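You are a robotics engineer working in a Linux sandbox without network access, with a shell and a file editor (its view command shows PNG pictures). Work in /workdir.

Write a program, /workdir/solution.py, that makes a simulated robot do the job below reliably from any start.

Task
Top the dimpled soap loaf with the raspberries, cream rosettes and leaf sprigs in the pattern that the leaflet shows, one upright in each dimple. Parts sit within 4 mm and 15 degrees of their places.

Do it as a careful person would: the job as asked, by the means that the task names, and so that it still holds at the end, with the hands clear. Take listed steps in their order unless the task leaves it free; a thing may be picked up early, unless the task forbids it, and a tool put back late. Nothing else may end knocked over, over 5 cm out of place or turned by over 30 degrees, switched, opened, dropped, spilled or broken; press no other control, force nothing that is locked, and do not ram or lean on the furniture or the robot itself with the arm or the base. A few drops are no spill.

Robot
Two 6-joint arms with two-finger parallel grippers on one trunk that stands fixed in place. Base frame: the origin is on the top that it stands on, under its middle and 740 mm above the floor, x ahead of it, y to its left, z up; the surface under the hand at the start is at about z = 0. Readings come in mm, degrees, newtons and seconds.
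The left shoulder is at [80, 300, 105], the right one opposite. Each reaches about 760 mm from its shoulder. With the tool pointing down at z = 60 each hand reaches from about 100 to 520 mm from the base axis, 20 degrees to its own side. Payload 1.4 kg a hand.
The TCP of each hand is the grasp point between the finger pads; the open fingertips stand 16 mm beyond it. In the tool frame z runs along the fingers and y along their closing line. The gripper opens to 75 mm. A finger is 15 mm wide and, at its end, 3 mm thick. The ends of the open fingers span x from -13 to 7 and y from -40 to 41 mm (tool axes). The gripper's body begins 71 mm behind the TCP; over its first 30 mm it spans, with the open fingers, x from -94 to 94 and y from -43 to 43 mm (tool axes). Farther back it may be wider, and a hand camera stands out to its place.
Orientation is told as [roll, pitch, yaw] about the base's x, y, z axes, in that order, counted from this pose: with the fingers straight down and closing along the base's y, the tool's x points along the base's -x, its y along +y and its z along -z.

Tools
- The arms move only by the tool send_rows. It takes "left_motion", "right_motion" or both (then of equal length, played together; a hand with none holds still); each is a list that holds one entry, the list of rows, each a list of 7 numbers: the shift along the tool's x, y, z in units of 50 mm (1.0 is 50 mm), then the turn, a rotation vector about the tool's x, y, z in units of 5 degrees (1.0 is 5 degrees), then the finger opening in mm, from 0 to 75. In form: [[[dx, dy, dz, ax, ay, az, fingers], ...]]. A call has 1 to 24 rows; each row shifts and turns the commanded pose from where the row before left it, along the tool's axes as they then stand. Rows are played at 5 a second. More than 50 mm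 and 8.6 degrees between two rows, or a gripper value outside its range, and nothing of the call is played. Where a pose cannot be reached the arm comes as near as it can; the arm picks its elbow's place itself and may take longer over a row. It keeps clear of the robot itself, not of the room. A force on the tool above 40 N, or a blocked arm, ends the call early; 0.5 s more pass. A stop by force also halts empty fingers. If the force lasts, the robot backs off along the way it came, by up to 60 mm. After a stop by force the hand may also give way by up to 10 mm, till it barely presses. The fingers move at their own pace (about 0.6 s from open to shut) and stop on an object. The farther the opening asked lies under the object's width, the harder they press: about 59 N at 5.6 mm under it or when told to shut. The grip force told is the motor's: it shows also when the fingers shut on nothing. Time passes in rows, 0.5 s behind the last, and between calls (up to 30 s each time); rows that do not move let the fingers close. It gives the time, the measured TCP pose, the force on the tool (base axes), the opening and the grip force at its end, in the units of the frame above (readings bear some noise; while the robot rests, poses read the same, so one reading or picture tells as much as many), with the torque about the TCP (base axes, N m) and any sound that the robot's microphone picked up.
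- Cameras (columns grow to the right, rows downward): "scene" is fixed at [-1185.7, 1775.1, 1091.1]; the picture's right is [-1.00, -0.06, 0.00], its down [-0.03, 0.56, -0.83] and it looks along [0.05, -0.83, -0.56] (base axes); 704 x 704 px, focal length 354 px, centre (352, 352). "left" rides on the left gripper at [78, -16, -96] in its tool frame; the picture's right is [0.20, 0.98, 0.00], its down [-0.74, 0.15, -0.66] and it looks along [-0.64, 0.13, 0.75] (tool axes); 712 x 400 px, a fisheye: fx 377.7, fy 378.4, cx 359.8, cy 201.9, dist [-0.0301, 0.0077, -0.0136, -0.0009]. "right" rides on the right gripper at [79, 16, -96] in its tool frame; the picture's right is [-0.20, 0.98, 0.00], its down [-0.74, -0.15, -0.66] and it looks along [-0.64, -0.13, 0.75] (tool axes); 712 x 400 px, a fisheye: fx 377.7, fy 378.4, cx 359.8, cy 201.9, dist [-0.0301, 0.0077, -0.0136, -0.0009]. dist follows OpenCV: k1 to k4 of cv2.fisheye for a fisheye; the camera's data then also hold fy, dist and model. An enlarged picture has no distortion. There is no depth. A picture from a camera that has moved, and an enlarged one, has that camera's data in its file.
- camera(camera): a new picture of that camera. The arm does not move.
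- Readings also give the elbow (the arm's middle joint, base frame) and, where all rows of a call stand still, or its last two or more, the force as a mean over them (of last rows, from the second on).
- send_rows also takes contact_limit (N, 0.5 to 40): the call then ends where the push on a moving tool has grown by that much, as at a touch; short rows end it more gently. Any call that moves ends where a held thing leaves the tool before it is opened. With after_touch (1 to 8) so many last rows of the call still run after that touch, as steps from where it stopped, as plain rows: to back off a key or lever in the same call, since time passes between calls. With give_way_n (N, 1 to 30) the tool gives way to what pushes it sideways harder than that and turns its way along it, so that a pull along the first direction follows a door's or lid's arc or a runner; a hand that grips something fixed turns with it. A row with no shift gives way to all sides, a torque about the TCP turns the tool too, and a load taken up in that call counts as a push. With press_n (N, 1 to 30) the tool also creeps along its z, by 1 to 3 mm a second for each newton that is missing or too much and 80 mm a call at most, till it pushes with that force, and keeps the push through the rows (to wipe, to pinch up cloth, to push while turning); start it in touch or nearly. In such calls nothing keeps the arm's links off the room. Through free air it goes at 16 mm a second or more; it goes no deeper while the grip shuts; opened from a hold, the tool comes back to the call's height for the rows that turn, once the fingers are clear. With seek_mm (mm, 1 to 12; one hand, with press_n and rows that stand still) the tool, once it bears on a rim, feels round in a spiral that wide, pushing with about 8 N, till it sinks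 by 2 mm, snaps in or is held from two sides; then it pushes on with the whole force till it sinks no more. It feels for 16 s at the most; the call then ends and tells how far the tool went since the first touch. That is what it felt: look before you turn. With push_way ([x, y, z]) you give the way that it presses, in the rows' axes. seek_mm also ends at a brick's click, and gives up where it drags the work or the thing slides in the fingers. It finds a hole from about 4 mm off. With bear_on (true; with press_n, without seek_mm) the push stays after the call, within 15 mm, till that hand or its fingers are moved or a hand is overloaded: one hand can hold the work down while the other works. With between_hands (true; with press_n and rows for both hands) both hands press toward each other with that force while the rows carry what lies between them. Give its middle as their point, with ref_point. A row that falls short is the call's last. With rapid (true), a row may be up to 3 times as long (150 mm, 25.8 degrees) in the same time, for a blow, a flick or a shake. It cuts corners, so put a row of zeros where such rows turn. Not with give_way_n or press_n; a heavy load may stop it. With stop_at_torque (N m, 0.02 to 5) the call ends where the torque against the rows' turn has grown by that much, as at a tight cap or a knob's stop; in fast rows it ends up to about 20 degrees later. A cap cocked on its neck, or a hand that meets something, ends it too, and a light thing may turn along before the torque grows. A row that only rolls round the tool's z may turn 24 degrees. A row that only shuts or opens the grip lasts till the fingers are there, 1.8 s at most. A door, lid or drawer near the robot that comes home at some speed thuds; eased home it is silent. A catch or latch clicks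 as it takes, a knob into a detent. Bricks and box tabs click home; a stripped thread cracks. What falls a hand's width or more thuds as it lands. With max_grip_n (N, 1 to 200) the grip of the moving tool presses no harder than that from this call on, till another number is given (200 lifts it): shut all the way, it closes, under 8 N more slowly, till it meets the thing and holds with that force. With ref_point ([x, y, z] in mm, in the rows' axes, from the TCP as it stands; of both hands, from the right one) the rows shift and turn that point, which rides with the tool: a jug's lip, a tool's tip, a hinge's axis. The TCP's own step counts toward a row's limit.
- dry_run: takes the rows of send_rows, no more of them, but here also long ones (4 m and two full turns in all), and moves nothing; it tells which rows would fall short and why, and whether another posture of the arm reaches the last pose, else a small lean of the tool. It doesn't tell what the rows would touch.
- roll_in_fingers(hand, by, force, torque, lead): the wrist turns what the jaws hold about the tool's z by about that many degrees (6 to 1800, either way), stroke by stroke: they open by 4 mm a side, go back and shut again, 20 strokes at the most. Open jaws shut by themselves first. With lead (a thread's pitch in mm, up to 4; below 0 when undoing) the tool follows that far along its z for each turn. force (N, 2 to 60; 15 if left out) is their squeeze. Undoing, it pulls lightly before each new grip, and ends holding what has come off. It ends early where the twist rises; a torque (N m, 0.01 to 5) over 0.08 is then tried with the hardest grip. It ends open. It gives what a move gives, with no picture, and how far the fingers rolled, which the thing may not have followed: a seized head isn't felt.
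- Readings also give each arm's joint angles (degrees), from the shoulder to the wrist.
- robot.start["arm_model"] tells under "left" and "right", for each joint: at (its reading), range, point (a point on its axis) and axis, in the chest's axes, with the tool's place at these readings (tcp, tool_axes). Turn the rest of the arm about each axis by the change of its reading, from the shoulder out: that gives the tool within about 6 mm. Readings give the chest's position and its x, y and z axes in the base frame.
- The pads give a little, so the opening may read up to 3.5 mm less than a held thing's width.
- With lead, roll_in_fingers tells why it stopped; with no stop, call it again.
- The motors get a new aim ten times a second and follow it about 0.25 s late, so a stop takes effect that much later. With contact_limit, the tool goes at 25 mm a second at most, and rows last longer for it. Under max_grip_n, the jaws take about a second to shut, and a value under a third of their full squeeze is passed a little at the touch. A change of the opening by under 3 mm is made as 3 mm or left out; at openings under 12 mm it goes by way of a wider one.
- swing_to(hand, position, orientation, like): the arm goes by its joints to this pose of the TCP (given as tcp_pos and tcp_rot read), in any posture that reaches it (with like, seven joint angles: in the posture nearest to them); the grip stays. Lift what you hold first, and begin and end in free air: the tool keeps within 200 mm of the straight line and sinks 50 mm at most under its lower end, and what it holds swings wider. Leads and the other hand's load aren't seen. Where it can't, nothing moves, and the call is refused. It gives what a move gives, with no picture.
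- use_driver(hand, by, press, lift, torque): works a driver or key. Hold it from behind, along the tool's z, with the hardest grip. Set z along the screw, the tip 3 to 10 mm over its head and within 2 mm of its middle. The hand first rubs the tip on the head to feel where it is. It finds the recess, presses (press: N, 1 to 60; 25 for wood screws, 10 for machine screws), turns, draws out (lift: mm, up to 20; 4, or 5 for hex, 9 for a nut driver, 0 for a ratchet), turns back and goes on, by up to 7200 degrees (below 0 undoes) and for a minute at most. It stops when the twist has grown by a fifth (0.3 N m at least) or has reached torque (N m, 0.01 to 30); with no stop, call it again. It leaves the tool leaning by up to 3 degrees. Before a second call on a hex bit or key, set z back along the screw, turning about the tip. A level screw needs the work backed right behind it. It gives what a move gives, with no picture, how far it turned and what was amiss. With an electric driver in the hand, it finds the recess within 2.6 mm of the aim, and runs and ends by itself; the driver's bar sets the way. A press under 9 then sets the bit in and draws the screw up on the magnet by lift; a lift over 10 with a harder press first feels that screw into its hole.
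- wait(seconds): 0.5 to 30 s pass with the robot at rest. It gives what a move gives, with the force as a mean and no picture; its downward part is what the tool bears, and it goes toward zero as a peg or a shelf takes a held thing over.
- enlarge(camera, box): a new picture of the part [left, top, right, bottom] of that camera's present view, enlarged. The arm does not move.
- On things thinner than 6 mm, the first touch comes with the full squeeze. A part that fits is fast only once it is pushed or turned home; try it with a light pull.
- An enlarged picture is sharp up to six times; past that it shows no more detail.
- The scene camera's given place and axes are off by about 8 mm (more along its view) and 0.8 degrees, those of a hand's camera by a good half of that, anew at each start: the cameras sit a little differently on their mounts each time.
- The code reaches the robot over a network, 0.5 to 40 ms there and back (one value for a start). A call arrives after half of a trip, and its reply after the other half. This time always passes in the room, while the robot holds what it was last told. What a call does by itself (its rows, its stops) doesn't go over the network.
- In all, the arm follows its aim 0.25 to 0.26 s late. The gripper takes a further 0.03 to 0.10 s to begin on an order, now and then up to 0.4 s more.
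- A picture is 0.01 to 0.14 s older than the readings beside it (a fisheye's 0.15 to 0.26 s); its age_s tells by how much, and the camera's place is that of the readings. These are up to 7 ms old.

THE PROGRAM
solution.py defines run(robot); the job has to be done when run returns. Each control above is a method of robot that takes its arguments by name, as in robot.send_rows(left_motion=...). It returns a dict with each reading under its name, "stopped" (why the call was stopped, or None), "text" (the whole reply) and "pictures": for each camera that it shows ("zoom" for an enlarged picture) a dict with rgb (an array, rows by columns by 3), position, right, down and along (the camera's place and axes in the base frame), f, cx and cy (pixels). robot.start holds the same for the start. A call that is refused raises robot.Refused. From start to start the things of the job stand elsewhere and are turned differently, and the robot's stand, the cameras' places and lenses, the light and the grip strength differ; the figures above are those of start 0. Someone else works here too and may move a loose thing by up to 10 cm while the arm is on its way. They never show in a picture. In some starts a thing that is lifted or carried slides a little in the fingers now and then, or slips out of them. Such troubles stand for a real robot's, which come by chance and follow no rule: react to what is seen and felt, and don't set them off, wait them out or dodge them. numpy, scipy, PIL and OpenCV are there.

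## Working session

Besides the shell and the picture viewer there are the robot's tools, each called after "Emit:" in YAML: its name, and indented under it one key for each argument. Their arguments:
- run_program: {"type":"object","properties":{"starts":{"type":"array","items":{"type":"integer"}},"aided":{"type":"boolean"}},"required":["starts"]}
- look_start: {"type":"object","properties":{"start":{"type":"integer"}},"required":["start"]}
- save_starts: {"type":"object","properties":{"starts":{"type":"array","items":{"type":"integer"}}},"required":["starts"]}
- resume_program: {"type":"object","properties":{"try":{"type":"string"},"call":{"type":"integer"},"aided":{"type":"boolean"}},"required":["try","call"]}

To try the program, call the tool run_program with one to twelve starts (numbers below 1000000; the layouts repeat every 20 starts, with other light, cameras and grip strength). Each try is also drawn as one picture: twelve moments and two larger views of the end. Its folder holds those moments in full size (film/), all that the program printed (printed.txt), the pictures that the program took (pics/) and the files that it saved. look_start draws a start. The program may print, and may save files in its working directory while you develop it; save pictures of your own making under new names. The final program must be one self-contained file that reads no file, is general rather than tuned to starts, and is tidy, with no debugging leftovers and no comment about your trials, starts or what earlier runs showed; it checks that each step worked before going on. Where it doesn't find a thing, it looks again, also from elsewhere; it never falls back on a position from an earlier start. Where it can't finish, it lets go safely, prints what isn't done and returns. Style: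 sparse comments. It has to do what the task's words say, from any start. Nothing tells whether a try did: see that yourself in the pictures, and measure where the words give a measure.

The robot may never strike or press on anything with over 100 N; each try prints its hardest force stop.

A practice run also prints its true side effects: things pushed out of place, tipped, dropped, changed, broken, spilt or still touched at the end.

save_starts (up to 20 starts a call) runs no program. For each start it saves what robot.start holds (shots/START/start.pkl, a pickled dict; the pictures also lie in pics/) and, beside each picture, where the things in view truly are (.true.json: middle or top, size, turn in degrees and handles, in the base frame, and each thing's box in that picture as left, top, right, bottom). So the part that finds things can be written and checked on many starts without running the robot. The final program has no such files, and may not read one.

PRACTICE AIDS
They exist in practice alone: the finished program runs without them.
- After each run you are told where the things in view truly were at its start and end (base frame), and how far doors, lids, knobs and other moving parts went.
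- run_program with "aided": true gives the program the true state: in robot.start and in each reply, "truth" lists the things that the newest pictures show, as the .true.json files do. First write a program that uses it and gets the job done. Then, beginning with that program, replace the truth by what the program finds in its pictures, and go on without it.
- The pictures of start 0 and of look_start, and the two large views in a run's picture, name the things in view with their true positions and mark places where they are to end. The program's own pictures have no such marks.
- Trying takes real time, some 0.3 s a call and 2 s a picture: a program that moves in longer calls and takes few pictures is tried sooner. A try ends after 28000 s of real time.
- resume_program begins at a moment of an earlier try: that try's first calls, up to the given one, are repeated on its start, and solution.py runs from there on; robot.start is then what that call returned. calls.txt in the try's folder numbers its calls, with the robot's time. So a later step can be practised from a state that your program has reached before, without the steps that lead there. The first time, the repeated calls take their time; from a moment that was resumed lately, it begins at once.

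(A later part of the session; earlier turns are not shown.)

```bash
cd /workdir/dev; cat p6_hand.py
```

```text
# ---------------------------------------------------------------- moving a hand

FRICTION = np.array([0.15, 0.25, 0.25, 0.2, 0.22, 0.15]) * DEG
GRIP_N = 4


class Mishap(Exception):
    """A step did not go as planned; the job looks again and goes on."""


def eased(length):
    """Fractions of a way that is so many full rows long, with a soft start and a softer end."""
    n = 2
    while True:
        k = np.arange(n)
        speed = np.minimum(np.minimum((k + 1) / 2.5, ((n - k) / 4) ** 1.7), 1)
        if speed.sum() >= length:
            return np.cumsum(speed) / speed.sum()
        n += 1


class Hand:
    def __init__(self, robot, side, pair):
        self.robot, self.side, self.pair = robot, side, pair
        self.sign = 1 if side == "left" else -1
        self.chain = Chain(robot.start, side)
        self.errors, self.tip, self.sightings = USUAL_ERRORS, np.eye(4), 0
        self.play, self.bias = np.zeros(6), np.zeros(6)
        self.read(robot.start)
        self.command, self.opening = self.q, min(self.width, 75)
        self.camera = Camera(robot.start["pictures"][side], self.chain.fk(self.q))
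        self.home = self.chain.ik(grasp_pose(self.chain.base + (150, 100 * self.sign, 145), 25 * DEG * self.sign, 14 * DEG))
        self.ready, self.held = False, None

    def read(self, reply):
        R = Rotation.from_euler("xyz", reply[self.side + "_tcp_rot"], degrees=True).as_matrix()
        self.q = self.chain.ik(pose(R, reply[self.side + "_tcp_pos"]) @ DOWN @ TIP)
        self.width = reply[self.side + "_grip_width"]

    def offset(self, q, play=0):
        """True joint angles less their readings."""
        return self.errors[0] + self.errors[1] * self.chain.gravity(q) + self.errors[2] * play

    @property
    def angles(self):
        return self.q + self.offset(self.q, self.play)

    @property
    def pose(self):
        return self.chain.fk(self.angles) @ self.tip

    def angles_for(self, T):
        return self.chain.ik(T @ inv(self.tip))

    def slack(self, angles):
        return self.chain.slack(angles - self.offset(self.q))

    def send(self, path, **options):
        """Plays commanded joint angles, a row for each."""
        poses = self.chain.fk(np.r_[[self.command], path]) @ inv(TIP)
        steps = untwist(inv(poses[:-1]) @ poses[1:]) / np.repeat([50, 5 * DEG], 3)
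        rows = np.c_[steps, np.full(len(steps), self.opening)].tolist()
        for i in range(0, len(rows), 24):
            before = self.q
            try:
                reply = self.robot.send_rows(**{self.side + "_motion": [rows[i:i + 24]]}, **options)
            except self.robot.Refused as refusal:
                raise Mishap(f"a move of the {self.side} hand was refused: {refusal}")
            for hand in self.pair:
                hand.read(reply)
            self.play = np.clip(self.play + (self.q - before) / (0.15 * DEG), -1, 1)
            self.command = path[min(i + 24, len(rows)) - 1]
            if reply["stopped"]:
                for hand in self.pair:
                    hand.command = hand.q
                raise Mishap(f"the {self.side} hand was stopped: {reply['stopped']}")

    def move(self, *goals, pace=40, learn=0.3):
        """Goes to true joint angles by the joints, or to a true pose in a straight line.

        The command leads each joint by its friction and by what it has lately fallen short.
        """
        path, command, angles, play, sure = [], self.command, self.angles, self.play, np.zeros(6)
        for goal in goals:
            there = self.angles_for(goal) if goal.ndim == 2 else goal
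            if self.slack(there) < -4:
                raise Mishap(f"a pose is out of the {self.side} arm's reach")
            step, angles = there - angles, there
            way = np.sign(step) * (np.abs(step) > 0.06 * DEG)
            play = np.where(way, way, play)
            sure = np.where(np.abs(step) > 0.6 * DEG, way, sure)
            target = there - self.offset(there - self.offset(there), play)
            start, command = command, target + FRICTION * way - self.bias
            fine = np.linspace(start, command, 41)
            if goal.ndim == 2:
                poses = self.chain.fk(fine)
                poses[:, :3, 3] = np.linspace(poses[0, :3, 3], poses[-1, :3, 3], 41)
                fine = self.chain.ik(poses)
            poses = self.chain.fk(fine) @ inv(TIP)
            steps = untwist(inv(poses[:-1]) @ poses[1:])
            size = np.maximum.reduce([norm(steps[:, :3]), norm(steps[:, 3:]) * 310, np.abs(np.diff(fine, axis=0)).max(1) * 280])
            run = np.r_[0, np.cumsum(size + 1e-9)]
            path += list(np.transpose([np.interp(eased(run[-1] / pace) * run[-1], run, column) for column in fine.T]))
        self.send(np.array(path))
        self.play = np.where(sure, sure, self.play)
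        lack = target - self.q
        if norm(self.chain.fk(target)[:3, 3] - self.chain.fk(self.q)[:3, 3]) > 14 or np.abs(lack).max() > 4 * DEG:
            raise Mishap(f"the {self.side} arm fell short")
        self.bias -= learn * np.clip(lack, -0.5 * DEG, 0.5 * DEG)

    def reach(self, T, across, height=1.5, tries=4):
        """Goes straight to a pose, and again till it is within these distances of it."""
        for _ in range(tries):
            self.move(T, pace=15, learn=0.4)
            miss = (self.pose - T)[:3, 3]
            if norm(miss[:2]) < across and abs(miss[2]) < height:
                return

    def grip(self, opening):
        self.opening = float(opening)
        self.send(np.tile(self.command, (5, 1)), max_grip_n=GRIP_N)

    def look(self):
        rgb = self.robot.camera(camera=self.side)["pictures"][self.side]["rgb"]
        return Picture(self.camera, rgb, self.width, self.pose)

    def balls(self, angles):
        """Spheres round the hand and the arm: centres and radii. The hand's come first."""
        F = self.chain.frames(angles)
        hand = np.array([(x, y, -99, r) for x, r in ((-74, 33), (-42, 28), (-10, 28)) for y in (-24, 24)]
                        + [(86, -16 * self.sign, -119, 26), (40, -8 * self.sign, -130, 16), (-44, 0, -135, 42)])
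        P, T = F[..., :3, 3], F[..., 6, :, :] @ self.tip
        centres = [hand[:, :3] @ np.swapaxes(T[..., :3, :3], -1, -2) + T[..., None, :3, 3],
                   P[..., 4:5, :] + 45 * F[..., 3:4, :3, 0], P[..., 4:5, :]]
        centres += [P[..., j:j + 1, :] + np.linspace(0, 0.8, 5)[:, None] * (P[..., j - 1:j, :] - P[..., j:j + 1, :]) for j in (3, 2)]
        return np.concatenate(centres + [P[..., 1:2, :]], -2), np.r_[hand[:, 3], 46, 42, [44] * 10, 55]


# ---------------------------------------------------------------- what stands on the table

class Part:
    """A topping at pose T. A suspect one may lie on its side or be gone; examining it tells."""

    def __init__(self, kind, T, suspect=False, dimple=None):
        self.kind, self.T, self.suspect, self.dimple, self.examined = kind, T, suspect, dimple, 0

    @property
    def middle(self):
        return apply(self.T, 10 * UP)

    @property
    def on_loaf(self):
        return self.T[2, 3] > 60

    def body(self):
        return apply(self.T, (SHAPES[self.kind] - 9 * UP) * 1.12 + 9 * UP)


def box_gap(X, half, top):
    out = np.concatenate([np.abs(X[..., :2]) - half, X[..., 2:] - top], -1)
    return norm(np.maximum(out, 0)) + np.minimum(out.max(-1), 0)


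class Scene:
    def __init__(self, hands):
        self.hands = hands
        self.loaf, self.card = Loaf(), Landmark()
        self.trays = [Tray((85, 85), (0.01, 0.03)), Tray((85, 105), (-0.16, -0.08))]
        self.pattern, self.topped, self.loose = None, set(), []

    def seat(self, dimple):
        return self.loaf.T @ shift(*DIMPLES[dimple] - DIMPLE_DEPTH * UP)

    def seated(self):
        return [Part(self.pattern[i], self.seat(i), dimple=i) for i in sorted(self.topped)]

    def parts(self):
        return self.loose + self.seated()

    def floor(self, X):
        """The height on which a part stands that has its middle over X."""
        if self.loaf.under(X):
            off = norm((apply(inv(self.loaf.T), X) - DIMPLES)[:, :2]).min()
            return np.interp(off, (2, 7), (SOAP_Z - DIMPLE_DEPTH, SOAP_Z))
        return TRAY_Z if any(tray.under(X) for tray in self.trays) else 0.0

    def fixed_gap(self, X, sink=0):
        """Distance from the robot's feet and mast, the trays' rims, the mould, the leaflet and the wall.

        The table and the soap count as lower by sink.
        """
        gaps = [X[..., 2] - TRAY_Z + sink, norm(X[..., :2]) - 50]
        gaps += [box_gap(X - hand.chain.base, half, top) for hand in self.hands for half, top in (((42, 105), 25), ((45, 45), 80))]
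        for tray in (tray for tray in self.trays if not tray.lost):
            L = apply(inv(tray.T), X)
            gaps.append(np.maximum(box_gap(L, tray.half, TRAY_RIM_Z - 2), (tray.half - 6 - np.abs(L[..., :2])).min(-1)))
        if self.loaf.lost:
            gaps.append(X[..., 2] - 110)
        else:
            L = apply(inv(self.loaf.T), X)
            cavity = (INNER - np.abs(L[..., :2])).min(-1)
            gaps += [box_gap(L, OUTER, SOAP_Z - sink), np.maximum(box_gap(L, OUTER, RIM_Z), cavity)]
            gaps.append(np.maximum(norm(np.abs(L[..., :2]) - STARS[3, :2]) - 10, L[..., 2] - 88))
        if self.card.lost:
            gaps += [365 - X[..., 0], np.maximum(535 - np.abs(X[..., :2]) @ (0.72, 0.69), 250 - X[..., 2])]
        else:
            C = apply(inv(self.card.T), X)
            face = C[..., 2] * np.cos(CARD_SLOPE) - C[..., 1] * np.sin(CARD_SLOPE)
            gaps.append(np.maximum(box_gap(C - (0, 95, 0), (215, 100), 265), face) - 10)
            gaps += [200 - C[..., 1], np.maximum(130 - C[..., 1], 285 - C[..., 2])]
        return np.minimum.reduce(gaps)

    def part_gap(self, X, skip=None):
        gap = np.full(X.shape[:-1], 99.0)
        low, high = X.reshape(-1, 3).min(0) - 40, X.reshape(-1, 3).max(0) + 40
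        for part in self.parts():
            if np.all((low < part.middle) & (part.middle < high)) and (skip is None or norm(part.middle - skip) > 12):
                d = X - part.middle
                size = 10.5 if upright(part.T) else 14
                gap = np.minimum(gap, np.maximum(norm(d[..., :2]) - size, d[..., 2] + 10 - HEIGHTS[part.kind]))
        return gap

    def gap(self, hand, angles, opening=None, skip=None, fine=False):
        """The least room round the arm in each posture.

        A fine check is for work close to a surface, with the other arm at home.
        """
        centres, radii = hand.balls(angles)
        heights = -np.r_[np.arange(0, 33, 4), 45, 68, 91] if fine else FINGER[:, 0]
        corners = finger_corners(hand.opening if opening is None else opening, heights)
        points = np.r_[corners.reshape(-1, 3), corners[:, 0].mean(1)]
        if hand.held is not None and not fine:
            points = np.r_[points, apply(hand.held.T, SHAPES[hand.held.kind][::5])]
        T = hand.chain.fk(angles) @ hand.tip
        X = np.concatenate([points @ np.swapaxes(T[..., :3, :3], -1, -2) + T[..., None, :3, 3], centres[..., :-4, :]], -2)
        r = np.r_[np.zeros(len(points)), radii[:-4]]
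        gaps = [(np.minimum(self.fixed_gap(X, 8 * fine), self.part_gap(X, skip)) - r).min(-1)]
        other, = (h for h in self.hands if h is not hand)
        posture = other.home if fine else other.angles
        mine = np.concatenate([centres, T[..., None, :3, 3] - 30 * T[..., None, :3, 2]], -2), np.r_[radii, 45]
        theirs = np.r_[other.balls(posture)[0], apply(other.chain.fk(posture), [-30 * UP])], mine[1] + 15
        own = (centres[..., :9, :], radii[:9]), (centres[..., -5:, :], radii[-5:] - 10)
        for (A, a), (B, b) in own, (mine, theirs):
            gaps.append((norm(A[..., None, :] - B[..., None, :, :]) - a[:, None] - b).min((-1, -2)))
        return np.minimum.reduce(gaps)

    def robot_bodies(self, hand):
        """Convex bodies round the robot and round what the hand holds, but not round that hand."""
        out = [grid((-45, 45), (-45, 45), (0, 60))] + [h.chain.base + grid((-42, 42), (-105, 105), (0, 25)) for h in self.hands]
        cube = grid((-0.8, 0.8), (-0.8, 0.8), (-0.8, 0.8))
        for h in self.hands:
            centres, radii = h.balls(h.angles)
            out += [c + r * cube for c, r in list(zip(centres, radii))[-6 if h is hand else 0:]]
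        if hand.held is not None:
            out.append(Part(hand.held.kind, hand.pose @ hand.held.T).body())
        return out

    def tall_bodies(self):
        """Convex bodies round the leaflet, the loaf and the parts on it."""
        out = [] if self.card.lost else [apply(self.card.T, CARD)]
        return out if self.loaf.lost else out + [self.loaf.body()] + [part.body() for part in self.parts() if part.on_loaf]
```

```bash
cd /workdir/dev; cat p7_job.py
```

```text
# ---------------------------------------------------------------- getting about

CARRY_Z = 120
OPEN, AJAR, WIDE = 29, 36, 75


class Mover:
    def __init__(self, robot):
        self.hands = []
        self.hands += [Hand(robot, side, self.hands) for side in ("left", "right")]
        self.scene = Scene(self.hands)
        random = np.random.default_rng(0).uniform((-90, -35, 30, -20, -55, -112), (90, 50, 130, 98, 55, 112), (12000, 6)) * DEG
        self.postures = {}
        for hand in self.hands:
            T = hand.chain.fk(random)
            useful = (T[:, 2, 3] > 130) & (T[:, 0, 3] > 100) & (np.abs(T[:, 1, 3]) < 470) & (T[:, 2, 2] < -0.45)
            self.postures[hand] = random[useful & (hand.chain.slack(random) > 7)]

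    def margin(self, hand):
        return 11 if hand.sightings > 4 else 22

    def above(self, hand, T):
        """The pose straight above, as near carrying height as the arm gets."""
        poses = np.array([raised(T, dz) for dz in np.arange(max(CARRY_Z - T[2, 3], 0), -0.1, -6)])
        return poses[np.argmax(hand.slack(hand.angles_for(poses)) > 1)]

    def rise(self, hand):
        """The way up to carrying height, as a list that is empty if the hand is there."""
        T = self.above(hand, hand.pose)
        return [T] if T[2, 3] > hand.pose[2, 3] + 4 and hand.slack(hand.angles_for(T)) > 0 else []

    def route(self, hand, goal, detours=1500):
        """Clear waypoints from where the hand is to these joint angles, or None."""
        def clear(a, b):
            gaps = self.scene.gap(hand, np.linspace(a, b, 24))
            return gaps.min() >= min(self.margin(hand), gaps[0] - 1, gaps[-1] - 1)

        rise = self.rise(hand)
        start = hand.angles_for(rise[0]) if rise else hand.angles
        if clear(start, goal):
            return rise + [goal]
        arches = (start + goal) / 2 + np.outer([4, 8, 14, 22], (0, -DEG, 0, 0, 0, 0))
        vias = self.postures[hand]
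        vias = np.r_[arches, vias[np.argsort(norm(vias - start) + norm(vias - goal))[:detours]]]
        for via in vias[(self.scene.gap(hand, vias) > self.margin(hand)) & (hand.slack(vias) > 2)]:
            if clear(start, via) and clear(via, goal):
                return rise + [via, goal]
        return None

    def travel(self, hand, goal):
        way = self.route(hand, hand.angles_for(goal))
        if way is None:
            raise Mishap(f"the {hand.side} hand finds no clear way")
        hand.move(*way)

    def park(self, hand):
        if np.abs(hand.angles - hand.home).max() > 8 * DEG:
            self.travel(hand, hand.chain.fk(hand.home))

    def employ(self, hand):
        for other in self.hands:
            if other is not hand:
                self.park(other)


# ---------------------------------------------------------------- looking

def side_view(k):
    """The k-th of a series of slanting directions that go all round."""
    return unit(UP + 0.8 * turn(2, 2.4 * k)[:3, 0])


class Watcher(Mover):
    def __init__(self, robot):
        super().__init__(robot)
        self.calibration = Calibration(self.hands)
        self.visited = {hand: np.zeros((0, 6)) for hand in self.hands}
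        self.glimpse, self.loss, self.searched, self.wary = None, None, True, False

    def draw_back(self, hand):
        p = hand.pose[:3, 3]
        hand.move(grasp_pose((min(p[0] - 60, 290), p[1], max(p[2], 135)), 0, 12 * DEG), hand.home)

    def get_ready(self, hand):
        """Measures where the camera sits behind its fingers, and its colour cast."""
        for attempt in range(4):
            hand.move(hand.angles_for(grasp_pose(hand.chain.base + (190, 0, 145), (25 * attempt - 30) * DEG * hand.sign, 12 * DEG)))
            pictures = []
            for opening in (18, 45, WIDE):
                hand.grip(opening)
                pictures.append(hand.look())
            fit = fit_fingers(pictures)
            if fit.share() > 0.65:
                hand.camera.mount = inv(fit.T) @ hand.camera.mount
                hand.camera.cast += white_balance(pictures[-1])
                hand.ready = True
                return self.park(hand)
        raise Mishap(f"the {hand.side} camera doesn't make out its fingers")

    def quality(self, camera, free, eyes, spots, face=UP, distance=320):
        """How well each spot is seen from each of these camera poses, from 0 to 1."""
        V = spots - eyes[:, None, :3, 3]
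        seen = np.minimum(sample(free, camera.project(V @ eyes[:, :3, :3])) / 25, 1)
        steep = np.clip((-unit(V) @ face - 0.45) / 0.4, 0, 1)
        near = np.clip(2 - norm(V) / distance, 0, 1)
        if not self.scene.loaf.lost:
            for z in (45, RIM_Z):
                crossing = spots + V * ((z - spots[:, 2]) / np.minimum(V[..., 2], -1))[..., None]
                seen *= (box_gap(apply(inv(self.scene.loaf.T), crossing), OUTER, 100) > 10) | (spots[:, 2] > 40)
        return seen * steep * near

    def sight(self, hand, picture, landmark):
        """Whether the picture shows the landmark where it was or where it has been moved to."""
        scene, before, add = self.scene, landmark.T, partial(self.calibration.add, hand, picture, landmark)
        robot, tall = scene.robot_bodies(hand), scene.tall_bodies()
        screens = robot if landmark is scene.loaf else robot + tall
        riders = [p for p in scene.parts() if landmark.under(p.middle) and p.on_loaf == (landmark is scene.loaf)]

        def fit_at(guess, doubt):
            bodies = [apply(guess @ inv(before), part.body()) for part in riders]
            return landmark.fit(picture, picture.free(screens + bodies), guess, doubt)

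        def fits():
            if not landmark.lost and hand.sightings > 3:
                spots = apply(before, grid(*np.outer(landmark.half, np.linspace(-1, 1, 7)), [landmark.top]))
                free = picture.free(screens)
                if np.mean(sample(free, picture.project(spots)) > 3) > 0.15 and norm(spots - picture.eye[:3, 3]).min() < 400:
                    for doubt in (3, 7) if landmark is scene.loaf else (3,):
                        yield fit_at(before, doubt), False
                if np.mean(self.quality(hand.camera, free, picture.eye[None], spots) > 0.1) < 0.2:
                    return
            for guess in landmark.guesses(picture, picture.free(screens + tall[:not scene.card.lost])):
                fit = fit_at(landmark.nearest_turn(guess), 20)
                if before is not None:
                    yield fit, False
                yield fit, True

        if not any(fit is not None and add(fit.T, fit.information, new) for fit, new in fits()):
            return False
        for part in riders:
            part.T = landmark.T @ inv(before) @ part.T
        return True

    def look(self, hand, at=None):
        """A picture that knows which landmarks it shows; the nearest of them sets the hand's pose.

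        When looking at a point on a landmark, only that one counts.
        """
        picture, scene = hand.look(), self.scene
        landmarks = [scene.loaf] + scene.trays * (hand.sightings > 3)
        landmarks = [m for m in landmarks if at is not None and m.under(at)] or landmarks
        landmarks.sort(key=lambda m: -np.inf if m.lost else -box_gap(apply(inv(m.T), picture.hand[:3, 3]), m.half, m.top))
        picture.shows = [landmark for landmark in landmarks if self.sight(hand, picture, landmark)]
        if scene.card.lost and hand.sightings > 2:
            stand, scene.pattern, glimpse = read_leaflet(picture)
            self.glimpse = self.glimpse if glimpse is None else glimpse
            if stand is not None:
                self.calibration.add(hand, picture, scene.card, stand, np.zeros((6, 6)), True)
        return picture

    def facing(self, hand, X):
        """Postures that have a point near the middle of the picture."""
        out = X - hand.chain.base
        yaws = np.arctan2(out[1], out[0]) + np.arange(-105, 106, 15) * DEG
        yaw, tilt, z = grid(yaws, np.arange(-16, 21, 9) * DEG, (min(X[2] + 92, 130), 150)).T
        T = grasp_pose(X, yaw, tilt)
        back = T[:, :3, :3] @ (0.25, 0, -1)
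        T[:, :3, 3] += back * ((z - X[2]) / back[:, 2])[:, None]
        angles = hand.angles_for(T)
        return angles[hand.slack(angles) > 3]

    def survey(self, spots, wanted, distance=320, face=UP, hands=None, variety=0.5, at=None):
        """Takes the picture that shows most of the wanted spots, and lowers the wish for those.

        A point to look at is brought into the picture's middle where the arms allow.
        """
        choices = []
        for hand in hands or [h for h in self.hands if h.held is None]:
            postures = self.postures[hand] if at is None else np.r_[self.postures[hand], self.facing(hand, at)]
            free = cv2.distanceTransform(1 - hand.camera.blind(WIDE), cv2.DIST_L2, 3)
            merit = self.quality(hand.camera, free, hand.chain.fk(postures) @ hand.camera.mount, spots, face, distance) @ wanted
            visits = np.exp(-norm(postures[:, None] - self.visited[hand][-20:]) ** 2 / 0.6).sum(1)
            merit *= variety ** visits * (1 - 0.04 * norm(postures - hand.angles))
            merit[len(self.postures[hand]):] *= 12
            choices += [(merit[i], hand, postures[i]) for i in np.argsort(-merit)[:600]]
        for _, hand, goal in sorted(choices, key=lambda choice: -choice[0]):
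            if self.scene.gap(hand, goal, WIDE) > self.margin(hand) + 10 and hand.slack(goal) > 3:
                self.employ(hand)
                hand.opening = hand.opening if self.rise(hand) else WIDE
                way = self.route(hand, goal, 25)
                if way:
                    break
        else:
            raise Mishap("there is no place to look from")
        self.visited[hand] = np.r_[self.visited[hand], [goal]]
        hand.move(*way)
        if hand.opening != WIDE:
            hand.grip(WIDE)
        picture = self.look(hand, at)
        wanted *= 1 - 0.85 * self.quality(hand.camera, picture.free(), picture.eye[None], spots, face, distance)[0]
        return hand, picture

    def table_spots(self, z):
        """Places all over the table, with a weight that is highest ahead of the robot."""
        spots = grid(np.arange(60, 661, 50), np.arange(-525, 526, 50), [z])
        return spots, np.exp(-((spots[:, 0] - 270) / 280) ** 2 - (spots[:, 1] / 600) ** 2)

    def find_loaf(self):
        spots, wanted = self.table_spots(SOAP_Z)
        wanted *= np.exp(-(spots[:, 1] / 250) ** 2)
        for _ in range(12):
            if not self.scene.loaf.lost:
                return
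            self.survey(spots, wanted, 380)
        raise Mishap("the loaf is not to be seen")

    def calibrate(self, hand):
        """Looks at the loaf from all sorts of postures."""
        for k in range(16):
            if hand.sightings >= 8:
                return
            spots = apply(self.scene.loaf.T, grid((-160, -80, 0, 80, 160), (-45, 45), [SOAP_Z]))
            self.survey(spots, np.ones(len(spots)), (300, 190)[k % 2], hands=[hand], variety=0.25)
        raise Mishap(f"the {hand.side} camera doesn't make out the loaf")

    def find_leaflet(self):
        spots = grid((450, 550), np.arange(-400, 401, 50), (100, 200))
        wanted = np.ones(len(spots))
        for k in range(14):
            if not self.scene.card.lost:
                return
            if self.glimpse is None or k % 3 == 2:
                self.survey(spots, wanted, 450, unit(np.array([-2, 0, 1])))
            else:
                ahead = unit(self.glimpse * (1, 1, 0))
                across = np.outer(np.arange(-200, 201, 50), np.cross(UP, ahead))
                field = np.concatenate([self.glimpse + across + k * (0.5 * ahead + UP) for k in (-55, 0, 55)])
                self.survey(field, np.ones(len(field)), 400, unit(UP - 2 * ahead))
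        raise Mishap("the leaflet can't be read")

    def view(self, picture, middle, screens=()):
        """The picture, and what of it is free of these screens and of the parts in front of a part with this middle."""
        eye = picture.eye[:3, 3]
        nearer = [p.body() for p in self.scene.parts() if 15 < norm(p.middle - middle) < 70 and norm(p.middle - eye) < norm(middle - eye)]
        return picture, picture.free([*screens, *nearer])

    def locate(self, picture, part, screens=()):
        """The fit of a part's outline near where it is thought to be, and the share of the outline that it met."""
        fit = fit_part([self.view(picture, part.middle, screens)], part.kind, part.T)
        return (part.T, 0) if fit is None else (fit.T, fit.share(least=35 if screens else 15))

    def missing(self):
        """The kinds of which fewer parts are known than the pattern needs."""
        known = [part.kind for part in self.scene.parts()] + [hand.held.kind for hand in self.hands if hand.held]
        return [kind for kind in range(3) if known.count(kind) < self.scene.pattern.count(kind)]

    def note_loss(self, X):
        self.loss, self.searched, self.wary = X, False, True

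    def forget(self, part):
        self.scene.loose.remove(part)
        self.note_loss(part.middle)

    def note_spot(self, picture, free, screens, kind, X):
        """Takes what is spotted at X for a known part or for a new one."""
        scene, floor = self.scene, self.scene.floor(X)
        X = picture.hit(picture.project(X), floor + 10)
        part = Part(kind, shift(*centre_on(self.view(picture, X, screens), kind, X, floor)[:2], floor), self.wary)
        part.T, share = self.locate(picture, part, screens)
        same = [p for p in scene.parts() if min(norm(p.middle - X), norm(p.middle - part.middle)) < 17]
        if same:
            if share > 0.55 and not same[0].examined and norm(X - picture.eye[:3, 3]) < 300:
                same[0].kind, same[0].T = kind, part.T
        elif sample(free, picture.project(X + 12 * circle(12))).min() > 2:
            if share > 0.65 or self.wary and kind in self.missing():
                scene.loose.append(part)

    def note_parts(self, hand, picture):
        """Brings the list of loose parts up to date. The loaf is searched only after something went wrong."""
        scene = self.scene
        robot = scene.robot_bodies(hand)
        screens = robot + scene.tall_bodies()
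        free = picture.free(screens)
        for part in [p for p in scene.loose if not p.on_loaf]:
            seen = self.quality(hand.camera, free, picture.eye[None], part.middle[None])[0, 0] > 0.6
            if seen and not could_be(part.kind, core_tone(picture, free, part.T)):
                self.forget(part)
        for kind, X in spot_parts(picture, free, TRAY_Z):
            if scene.fixed_gap(X + 10 * UP) > 5:
                self.note_spot(picture, free, screens, kind, X)
        if self.wary and self.missing() and scene.loaf in picture.shows:
            stars = [apply(scene.loaf.T, star + grid((-9, 9), (-9, 9), (0, 10))) for star in STARS]
            others = stars + [part.body() for part in scene.parts() if part.on_loaf]
            for kind, X in spot_parts(picture, picture.free(robot + others), SOAP_Z):
                if kind in self.missing() and box_gap(apply(inv(scene.loaf.T), X), INNER, 200) < -4:
                    self.note_spot(picture, picture.free(robot), robot + stars, kind, X)

    def fit_attitudes(self, view, part):
        """Score and pose of a part as standing and as lying in each direction. One on its head counts as lying."""
        picture, X = view[0], centre_on(view, part.kind, part.middle, self.scene.floor(part.middle))
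        for T in attitudes(X, self.scene.floor(X), 12):
            fit = fit_part([view], part.kind, T, (4, 4, 3))
            if fit is None or upright(T) and on_its_head(picture, part.kind, fit.T):
                yield 0, T
            else:
                seen = apply(fit.T, 10 * UP)
                yield fit.score() + 0.015 * upright(T), shift(*picture.hit(picture.project(seen), apply(T, 10 * UP)[2]) - seen) @ fit.T

    def examine(self, part):
        """Looks at a part from several sides to tell whether it stands or lies; forgets it if it isn't there."""
        scene, views, rows, scores = self.scene, [], [], np.zeros(2)
        for k in range(7):
            spots = part.middle + 12 * circle(8)
            hand, picture = self.survey(spots, np.ones(8), 170, side_view(k), at=part.middle)
            if self.quality(hand.camera, picture.free(scene.robot_bodies(hand)), picture.eye[None], spots, UP, 200).mean() > 0.3:
                views.append(self.view(picture, part.middle))
                rows.append(list(self.fit_attitudes(views[-1], part)))
                scores = np.mean([[score for score, _ in row] for row in rows], 0)
            if len(rows) > 2 and (scores.max() < 0.2 or scores.max() > 0.4 and abs(scores[0] - scores[1:].max()) > 0.04):
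                break
        part.suspect, part.examined = False, part.examined + 1
        if scores.max() > 0.3:
            weights, poses = zip(*(row[scores.argmax()] for row in rows))
            middle = np.average([apply(T, 10 * UP) for T in poses], 0, np.power(weights, 4))
            part.T = poses[np.argmax(weights)]
            part.T = shift(*middle - part.middle) @ part.T
            if part.kind == LEAF and not upright(part.T) and sum(leafiness(*view, T) for view, T in zip(views, poses)) < 0:
                centre = shift(*apply(part.T, 12 * UP))
                part.T = centre @ turn(2, np.pi) @ inv(centre) @ part.T
        if scores.max() <= 0.3 or any(norm(p.middle - part.middle) < 12 for p in scene.parts() if p is not part):
            self.forget(part)

    def examine_suspects(self):
        for part in [p for p in self.scene.loose if p.suspect]:
            self.examine(part)

    def find_parts(self, looks, near=None):
        """Searches the table and the loaf, or what is near a point, till no part is missing."""
        spots, wanted = self.table_spots(12)
        spots[[self.scene.loaf.under(spot) for spot in spots], 2] = SOAP_Z + 10
        if near is not None:
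            wanted = np.exp(-(norm((spots - near)[:, :2]) / 90) ** 2)
        for _ in range(looks):
            if self.missing():
                self.note_parts(*self.survey(spots, wanted, 320 if near is None else 240))
                self.examine_suspects()
```

```bash
cd /workdir/dev; cat p8_plan.py
```

```text
# ---------------------------------------------------------------- planning

GRASP_Z, WAIST_Z = (4.3, 5.3, 6.3), (7, 4.5, 8)
TILTS = np.array([-20, -10, 0, 10, 20, 28]) * DEG
TURNS = np.arange(-110, 111, 10) * DEG
LEAN = 10 * DEG
NO_WAY = -50

Step = namedtuple("Step", "hand part grasp grip goal")


def grip_with(kind, tilt):
    """A part's pose in a hand that holds it at this tilt."""
    return inv(grasp_pose((GRASP_Z[kind] + 2.5 * abs(np.sin(tilt))) * UP, 0, tilt))


def leaned(grip, lean):
    """What stands upright in the hand when a part at this grip leans ahead by this angle."""
    return pose(turn(1, -lean)[:3, :3] @ grip[:3, :3], grip[:3, 3])


def heading(T):
    return unit(-T[:3, 0] * (1, 1, 0))


def opening_for(part):
    return OPEN if upright(part.T) else AJAR


def best(ways):
    """Of (merit, way) pairs the best way, or None if none is possible."""
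    return max([(NO_WAY, None), *ways], key=lambda way: way[0])[1]


class Planner(Watcher):
    def __init__(self, robot):
        super().__init__(robot)
        self.failed, self.redone = [], Counter()

    def site(self, goal):
        """A goal is a dimple's number or a pose on the table."""
        return self.scene.seat(goal) if isinstance(goal, int) else goal

    def rate(self, hand, poses, middle, opening=OPEN):
        """The merit of each of these poses of the hand at a part with this middle."""
        merits, foot = np.full(len(poses), 2.0 * NO_WAY), middle - 10 * UP
        angles = hand.angles_for(np.array([raised(poses, dz) for dz in (0, 12, 40, max(45, 90 - foot[2]))]))
        slack = hand.slack(angles[:3]).min(0)
        reached = slack > 2
        if not reached.any():
            return merits
        G, angles = poses[reached], angles[:, reached]
        low = hand.slack(angles[3]) < 1
        angles[3, low] = angles[2, low]
        room = self.scene.gap(hand, angles, opening, middle, fine=True).min(0)
        eyes = (raised(G, 20) @ hand.camera.mount)[:, :3, 3]
        sight = foot + np.arange(15, 130, 8)[:, None, None] * unit(eyes - foot)
        past_parts, past_rest = self.scene.part_gap(sight, middle).min(0), self.scene.fixed_gap(sight + 6 * UP).min(0)
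        view = 0.2 * np.minimum(np.minimum(past_parts, past_rest), 8) + 0.7 * np.clip(past_rest - 6, -15, 0)
        merit = np.minimum(room, 4) + view + 0.3 * np.minimum(slack[reached], 8) - 2 * low
        for F in self.failed:
            merit -= 3 * ((norm((G - F)[:, :3, 3]) < 12) & (norm((G - F)[:, :3, 1]) < 0.5))
        merits[reached] = np.where(room < 0, 2 * NO_WAY, merit)
        return merits

    def hold(self, hand, part, grip, lift=0):
        """The merit and the pose of the best way to hold a part where it is, so that it sits at grip in the hand."""
        foot = part.middle + (lift - 10) * UP
        out = foot - hand.chain.base
        G = shift(*foot) @ turn(2, np.arctan2(out[1], out[0]) + TURNS - np.arctan2(*heading(inv(grip))[1::-1])) @ inv(grip)
        merits = self.rate(hand, G, foot + 10 * UP, opening_for(part)) - 1.2 * np.abs(TURNS)
        if not upright(part.T):
            merits -= 6 * np.abs(G[:, :3, 1] @ part.T[:3, 2])
        return merits.max(), G[merits.argmax()]

    def setting(self, hand, goal, grip):
        """The merit, the hand's pose and the part's lean of the best way to set down a part that sits at grip.

        A part enters a dimple leaning; one that was picked up lying is let go as near upright as the hand allows.
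        """
        if isinstance(goal, int):
            leans, steepest = {LEAN: 0, -LEAN: 0.7}, np.cos(33 * DEG)
        else:
            steepest = np.cos(41 * DEG)
            leans = {0: 0} if -grip[2, 2] > steepest else {lean * DEG: abs(lean) / 5 - 5 for lean in (25, 30, 35, -25, -30, -35)}
        ways = [(2 * NO_WAY, None, 0)]
        for lean, cost in leans.items():
            if -leaned(grip, lean)[2, 2] > steepest:
                merit, G = self.hold(hand, Part(None, self.site(goal)), leaned(grip, lean), 13 * abs(np.sin(lean)))
                ways.append((merit - cost, G, lean))
        return max(ways, key=lambda way: way[0])

    def plan(self, parts, goal):
        """The best step that takes one of the parts to a goal with one hand, or None."""
        ways, most, step = [], NO_WAY, None
        for hand, tilt in product(self.hands, TILTS):
            grip = grip_with(parts[0].kind, tilt)
            merit = self.setting(hand, goal, grip)[0] - 0.1 * abs(tilt / DEG - 2)
            if merit > NO_WAY:
                ways.append((merit, hand, grip))
        for (k, part), (merit, hand, grip) in product(enumerate(parts), ways):
            if merit + 8 - k > most:
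                taking, grasp = self.hold(hand, part, grip)
                if merit + taking - k > most:
                    most, step = merit + taking - k, Step(hand, part, grasp, grip, goal)
        return step

    def righting_grasps(self, part):
        """Merit, hand and pose of each grasp on a lying part that slants enough to stand it up afterwards."""
        yaws, tilts = np.arctan2(*part.T[1::-1, 2]) + np.pi * np.array([0, 0, 1, 1]), np.array([-34, -28, 34, 40]) * DEG
        G = grasp_pose(apply(part.T, WAIST_Z[part.kind] * UP), yaws, tilts) @ shift(0, 0, 4)
        return [(merit, hand, grasp) for hand in self.hands
                for merit, grasp in zip(self.rate(hand, G, part.middle, AJAR), G) if merit > NO_WAY]

    def plan_righting(self, part):
        """A step that stands a lying part up on the table, or else lays it down where that can be done."""
        goals, grasps = self.clearings(part.middle), self.righting_grasps(part)
        for goal in goals:
            steps = [(merit, Step(hand, part, grasp, inv(grasp) @ part.T, goal)) for merit, hand, grasp in grasps]
            if step := best((merit + self.setting(step.hand, goal, step.grip)[0], step) for merit, step in steps):
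                return step
        for step in filter(None, (self.plan([part], goal) for goal in goals[::2])):
            laid = self.setting(step.hand, step.goal, step.grip)[1] @ inv(step.grasp) @ part.T
            if self.righting_grasps(Part(part.kind, laid)):
                return step
        return None

    def vacant(self, but=None):
        scene = self.scene
        others = [p.middle for p in scene.parts() if p is not but]
        return [i for i in range(len(DIMPLES)) if all(norm(scene.seat(i)[:3, 3] + 10 * UP - p) > 23 for p in others)]

    def clearings(self, near):
        """Free places on the table, those near a point first."""
        scene = self.scene
        spots = grid(np.arange(130, 451, 40), np.arange(-380, 381, 40), [0])
        free = (scene.fixed_gap(spots + 70 * UP) > 58) & (scene.part_gap(spots + 10 * UP) > 39)
        for tray in scene.trays:
            free &= tray.lost or box_gap(apply(inv(tray.T), spots), tray.half, 99) > 25
        return [shift(*spot) for spot in sorted(spots[free], key=lambda spot: norm(spot - near))]

    def rescues(self, stray):
        """Steps that deal with a stray part on the loaf, or else make room round it.

        One that may stand crooked goes by way of the table, where it settles upright.
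        """
        scene, clearings = self.scene, self.clearings(stray.middle)[:8]
        if upright(stray.T):
            goals = sorted((i for i in self.vacant(stray) if scene.pattern[i] == stray.kind),
                           key=lambda i: norm(scene.seat(i)[:3, 3] - stray.middle))
            yield from (self.plan([stray], goal) for goal in (clearings + goals if stray.examined else goals + clearings))
        else:
            yield self.plan_righting(stray)
        for part in sorted(scene.seated(), key=lambda p: norm(p.middle - stray.middle)):
            if norm(part.middle - stray.middle) < 48 and self.redone[part.dimple] < 2:
                yield from (self.plan([part], goal) for goal in clearings)

    def steps(self):
        """The steps that might come next, by urgency; those that can't be done are None.

        Stray parts on the loaf come first, then the low kinds before the tall ones.
        A dimple beyond a hand's reach is served by way of another place.
        """
        scene = self.scene
        for part in scene.loose:
            if part.on_loaf:
                yield from self.rescues(part)
        for kind in (RASPBERRY, ROSETTE, LEAF):
            parts = sorted((p for p in scene.loose if p.kind == kind), key=lambda p: min(norm(p.middle - h.chain.base) for h in self.hands))
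            standing = [p for p in parts if upright(p.T)]
            goals = [i for i in self.vacant() if scene.pattern[i] == kind and standing]
            for goal in sorted(goals, key=lambda i: -norm(scene.seat(i)[:3, 3] - standing[-1].middle)):
                yield self.plan(standing, goal)
                for via in sorted(self.vacant(), key=lambda i: abs(scene.seat(i)[1, 3]))[:3] + self.clearings((200, 0, 0))[:6]:
                    if self.plan([Part(kind, self.site(via))], goal):
                        yield self.plan(standing, via)
            yield from (self.plan_righting(p) for p in parts if p not in standing and not p.on_loaf)

    def choose(self):
        return next(filter(None, self.steps()), None)
```

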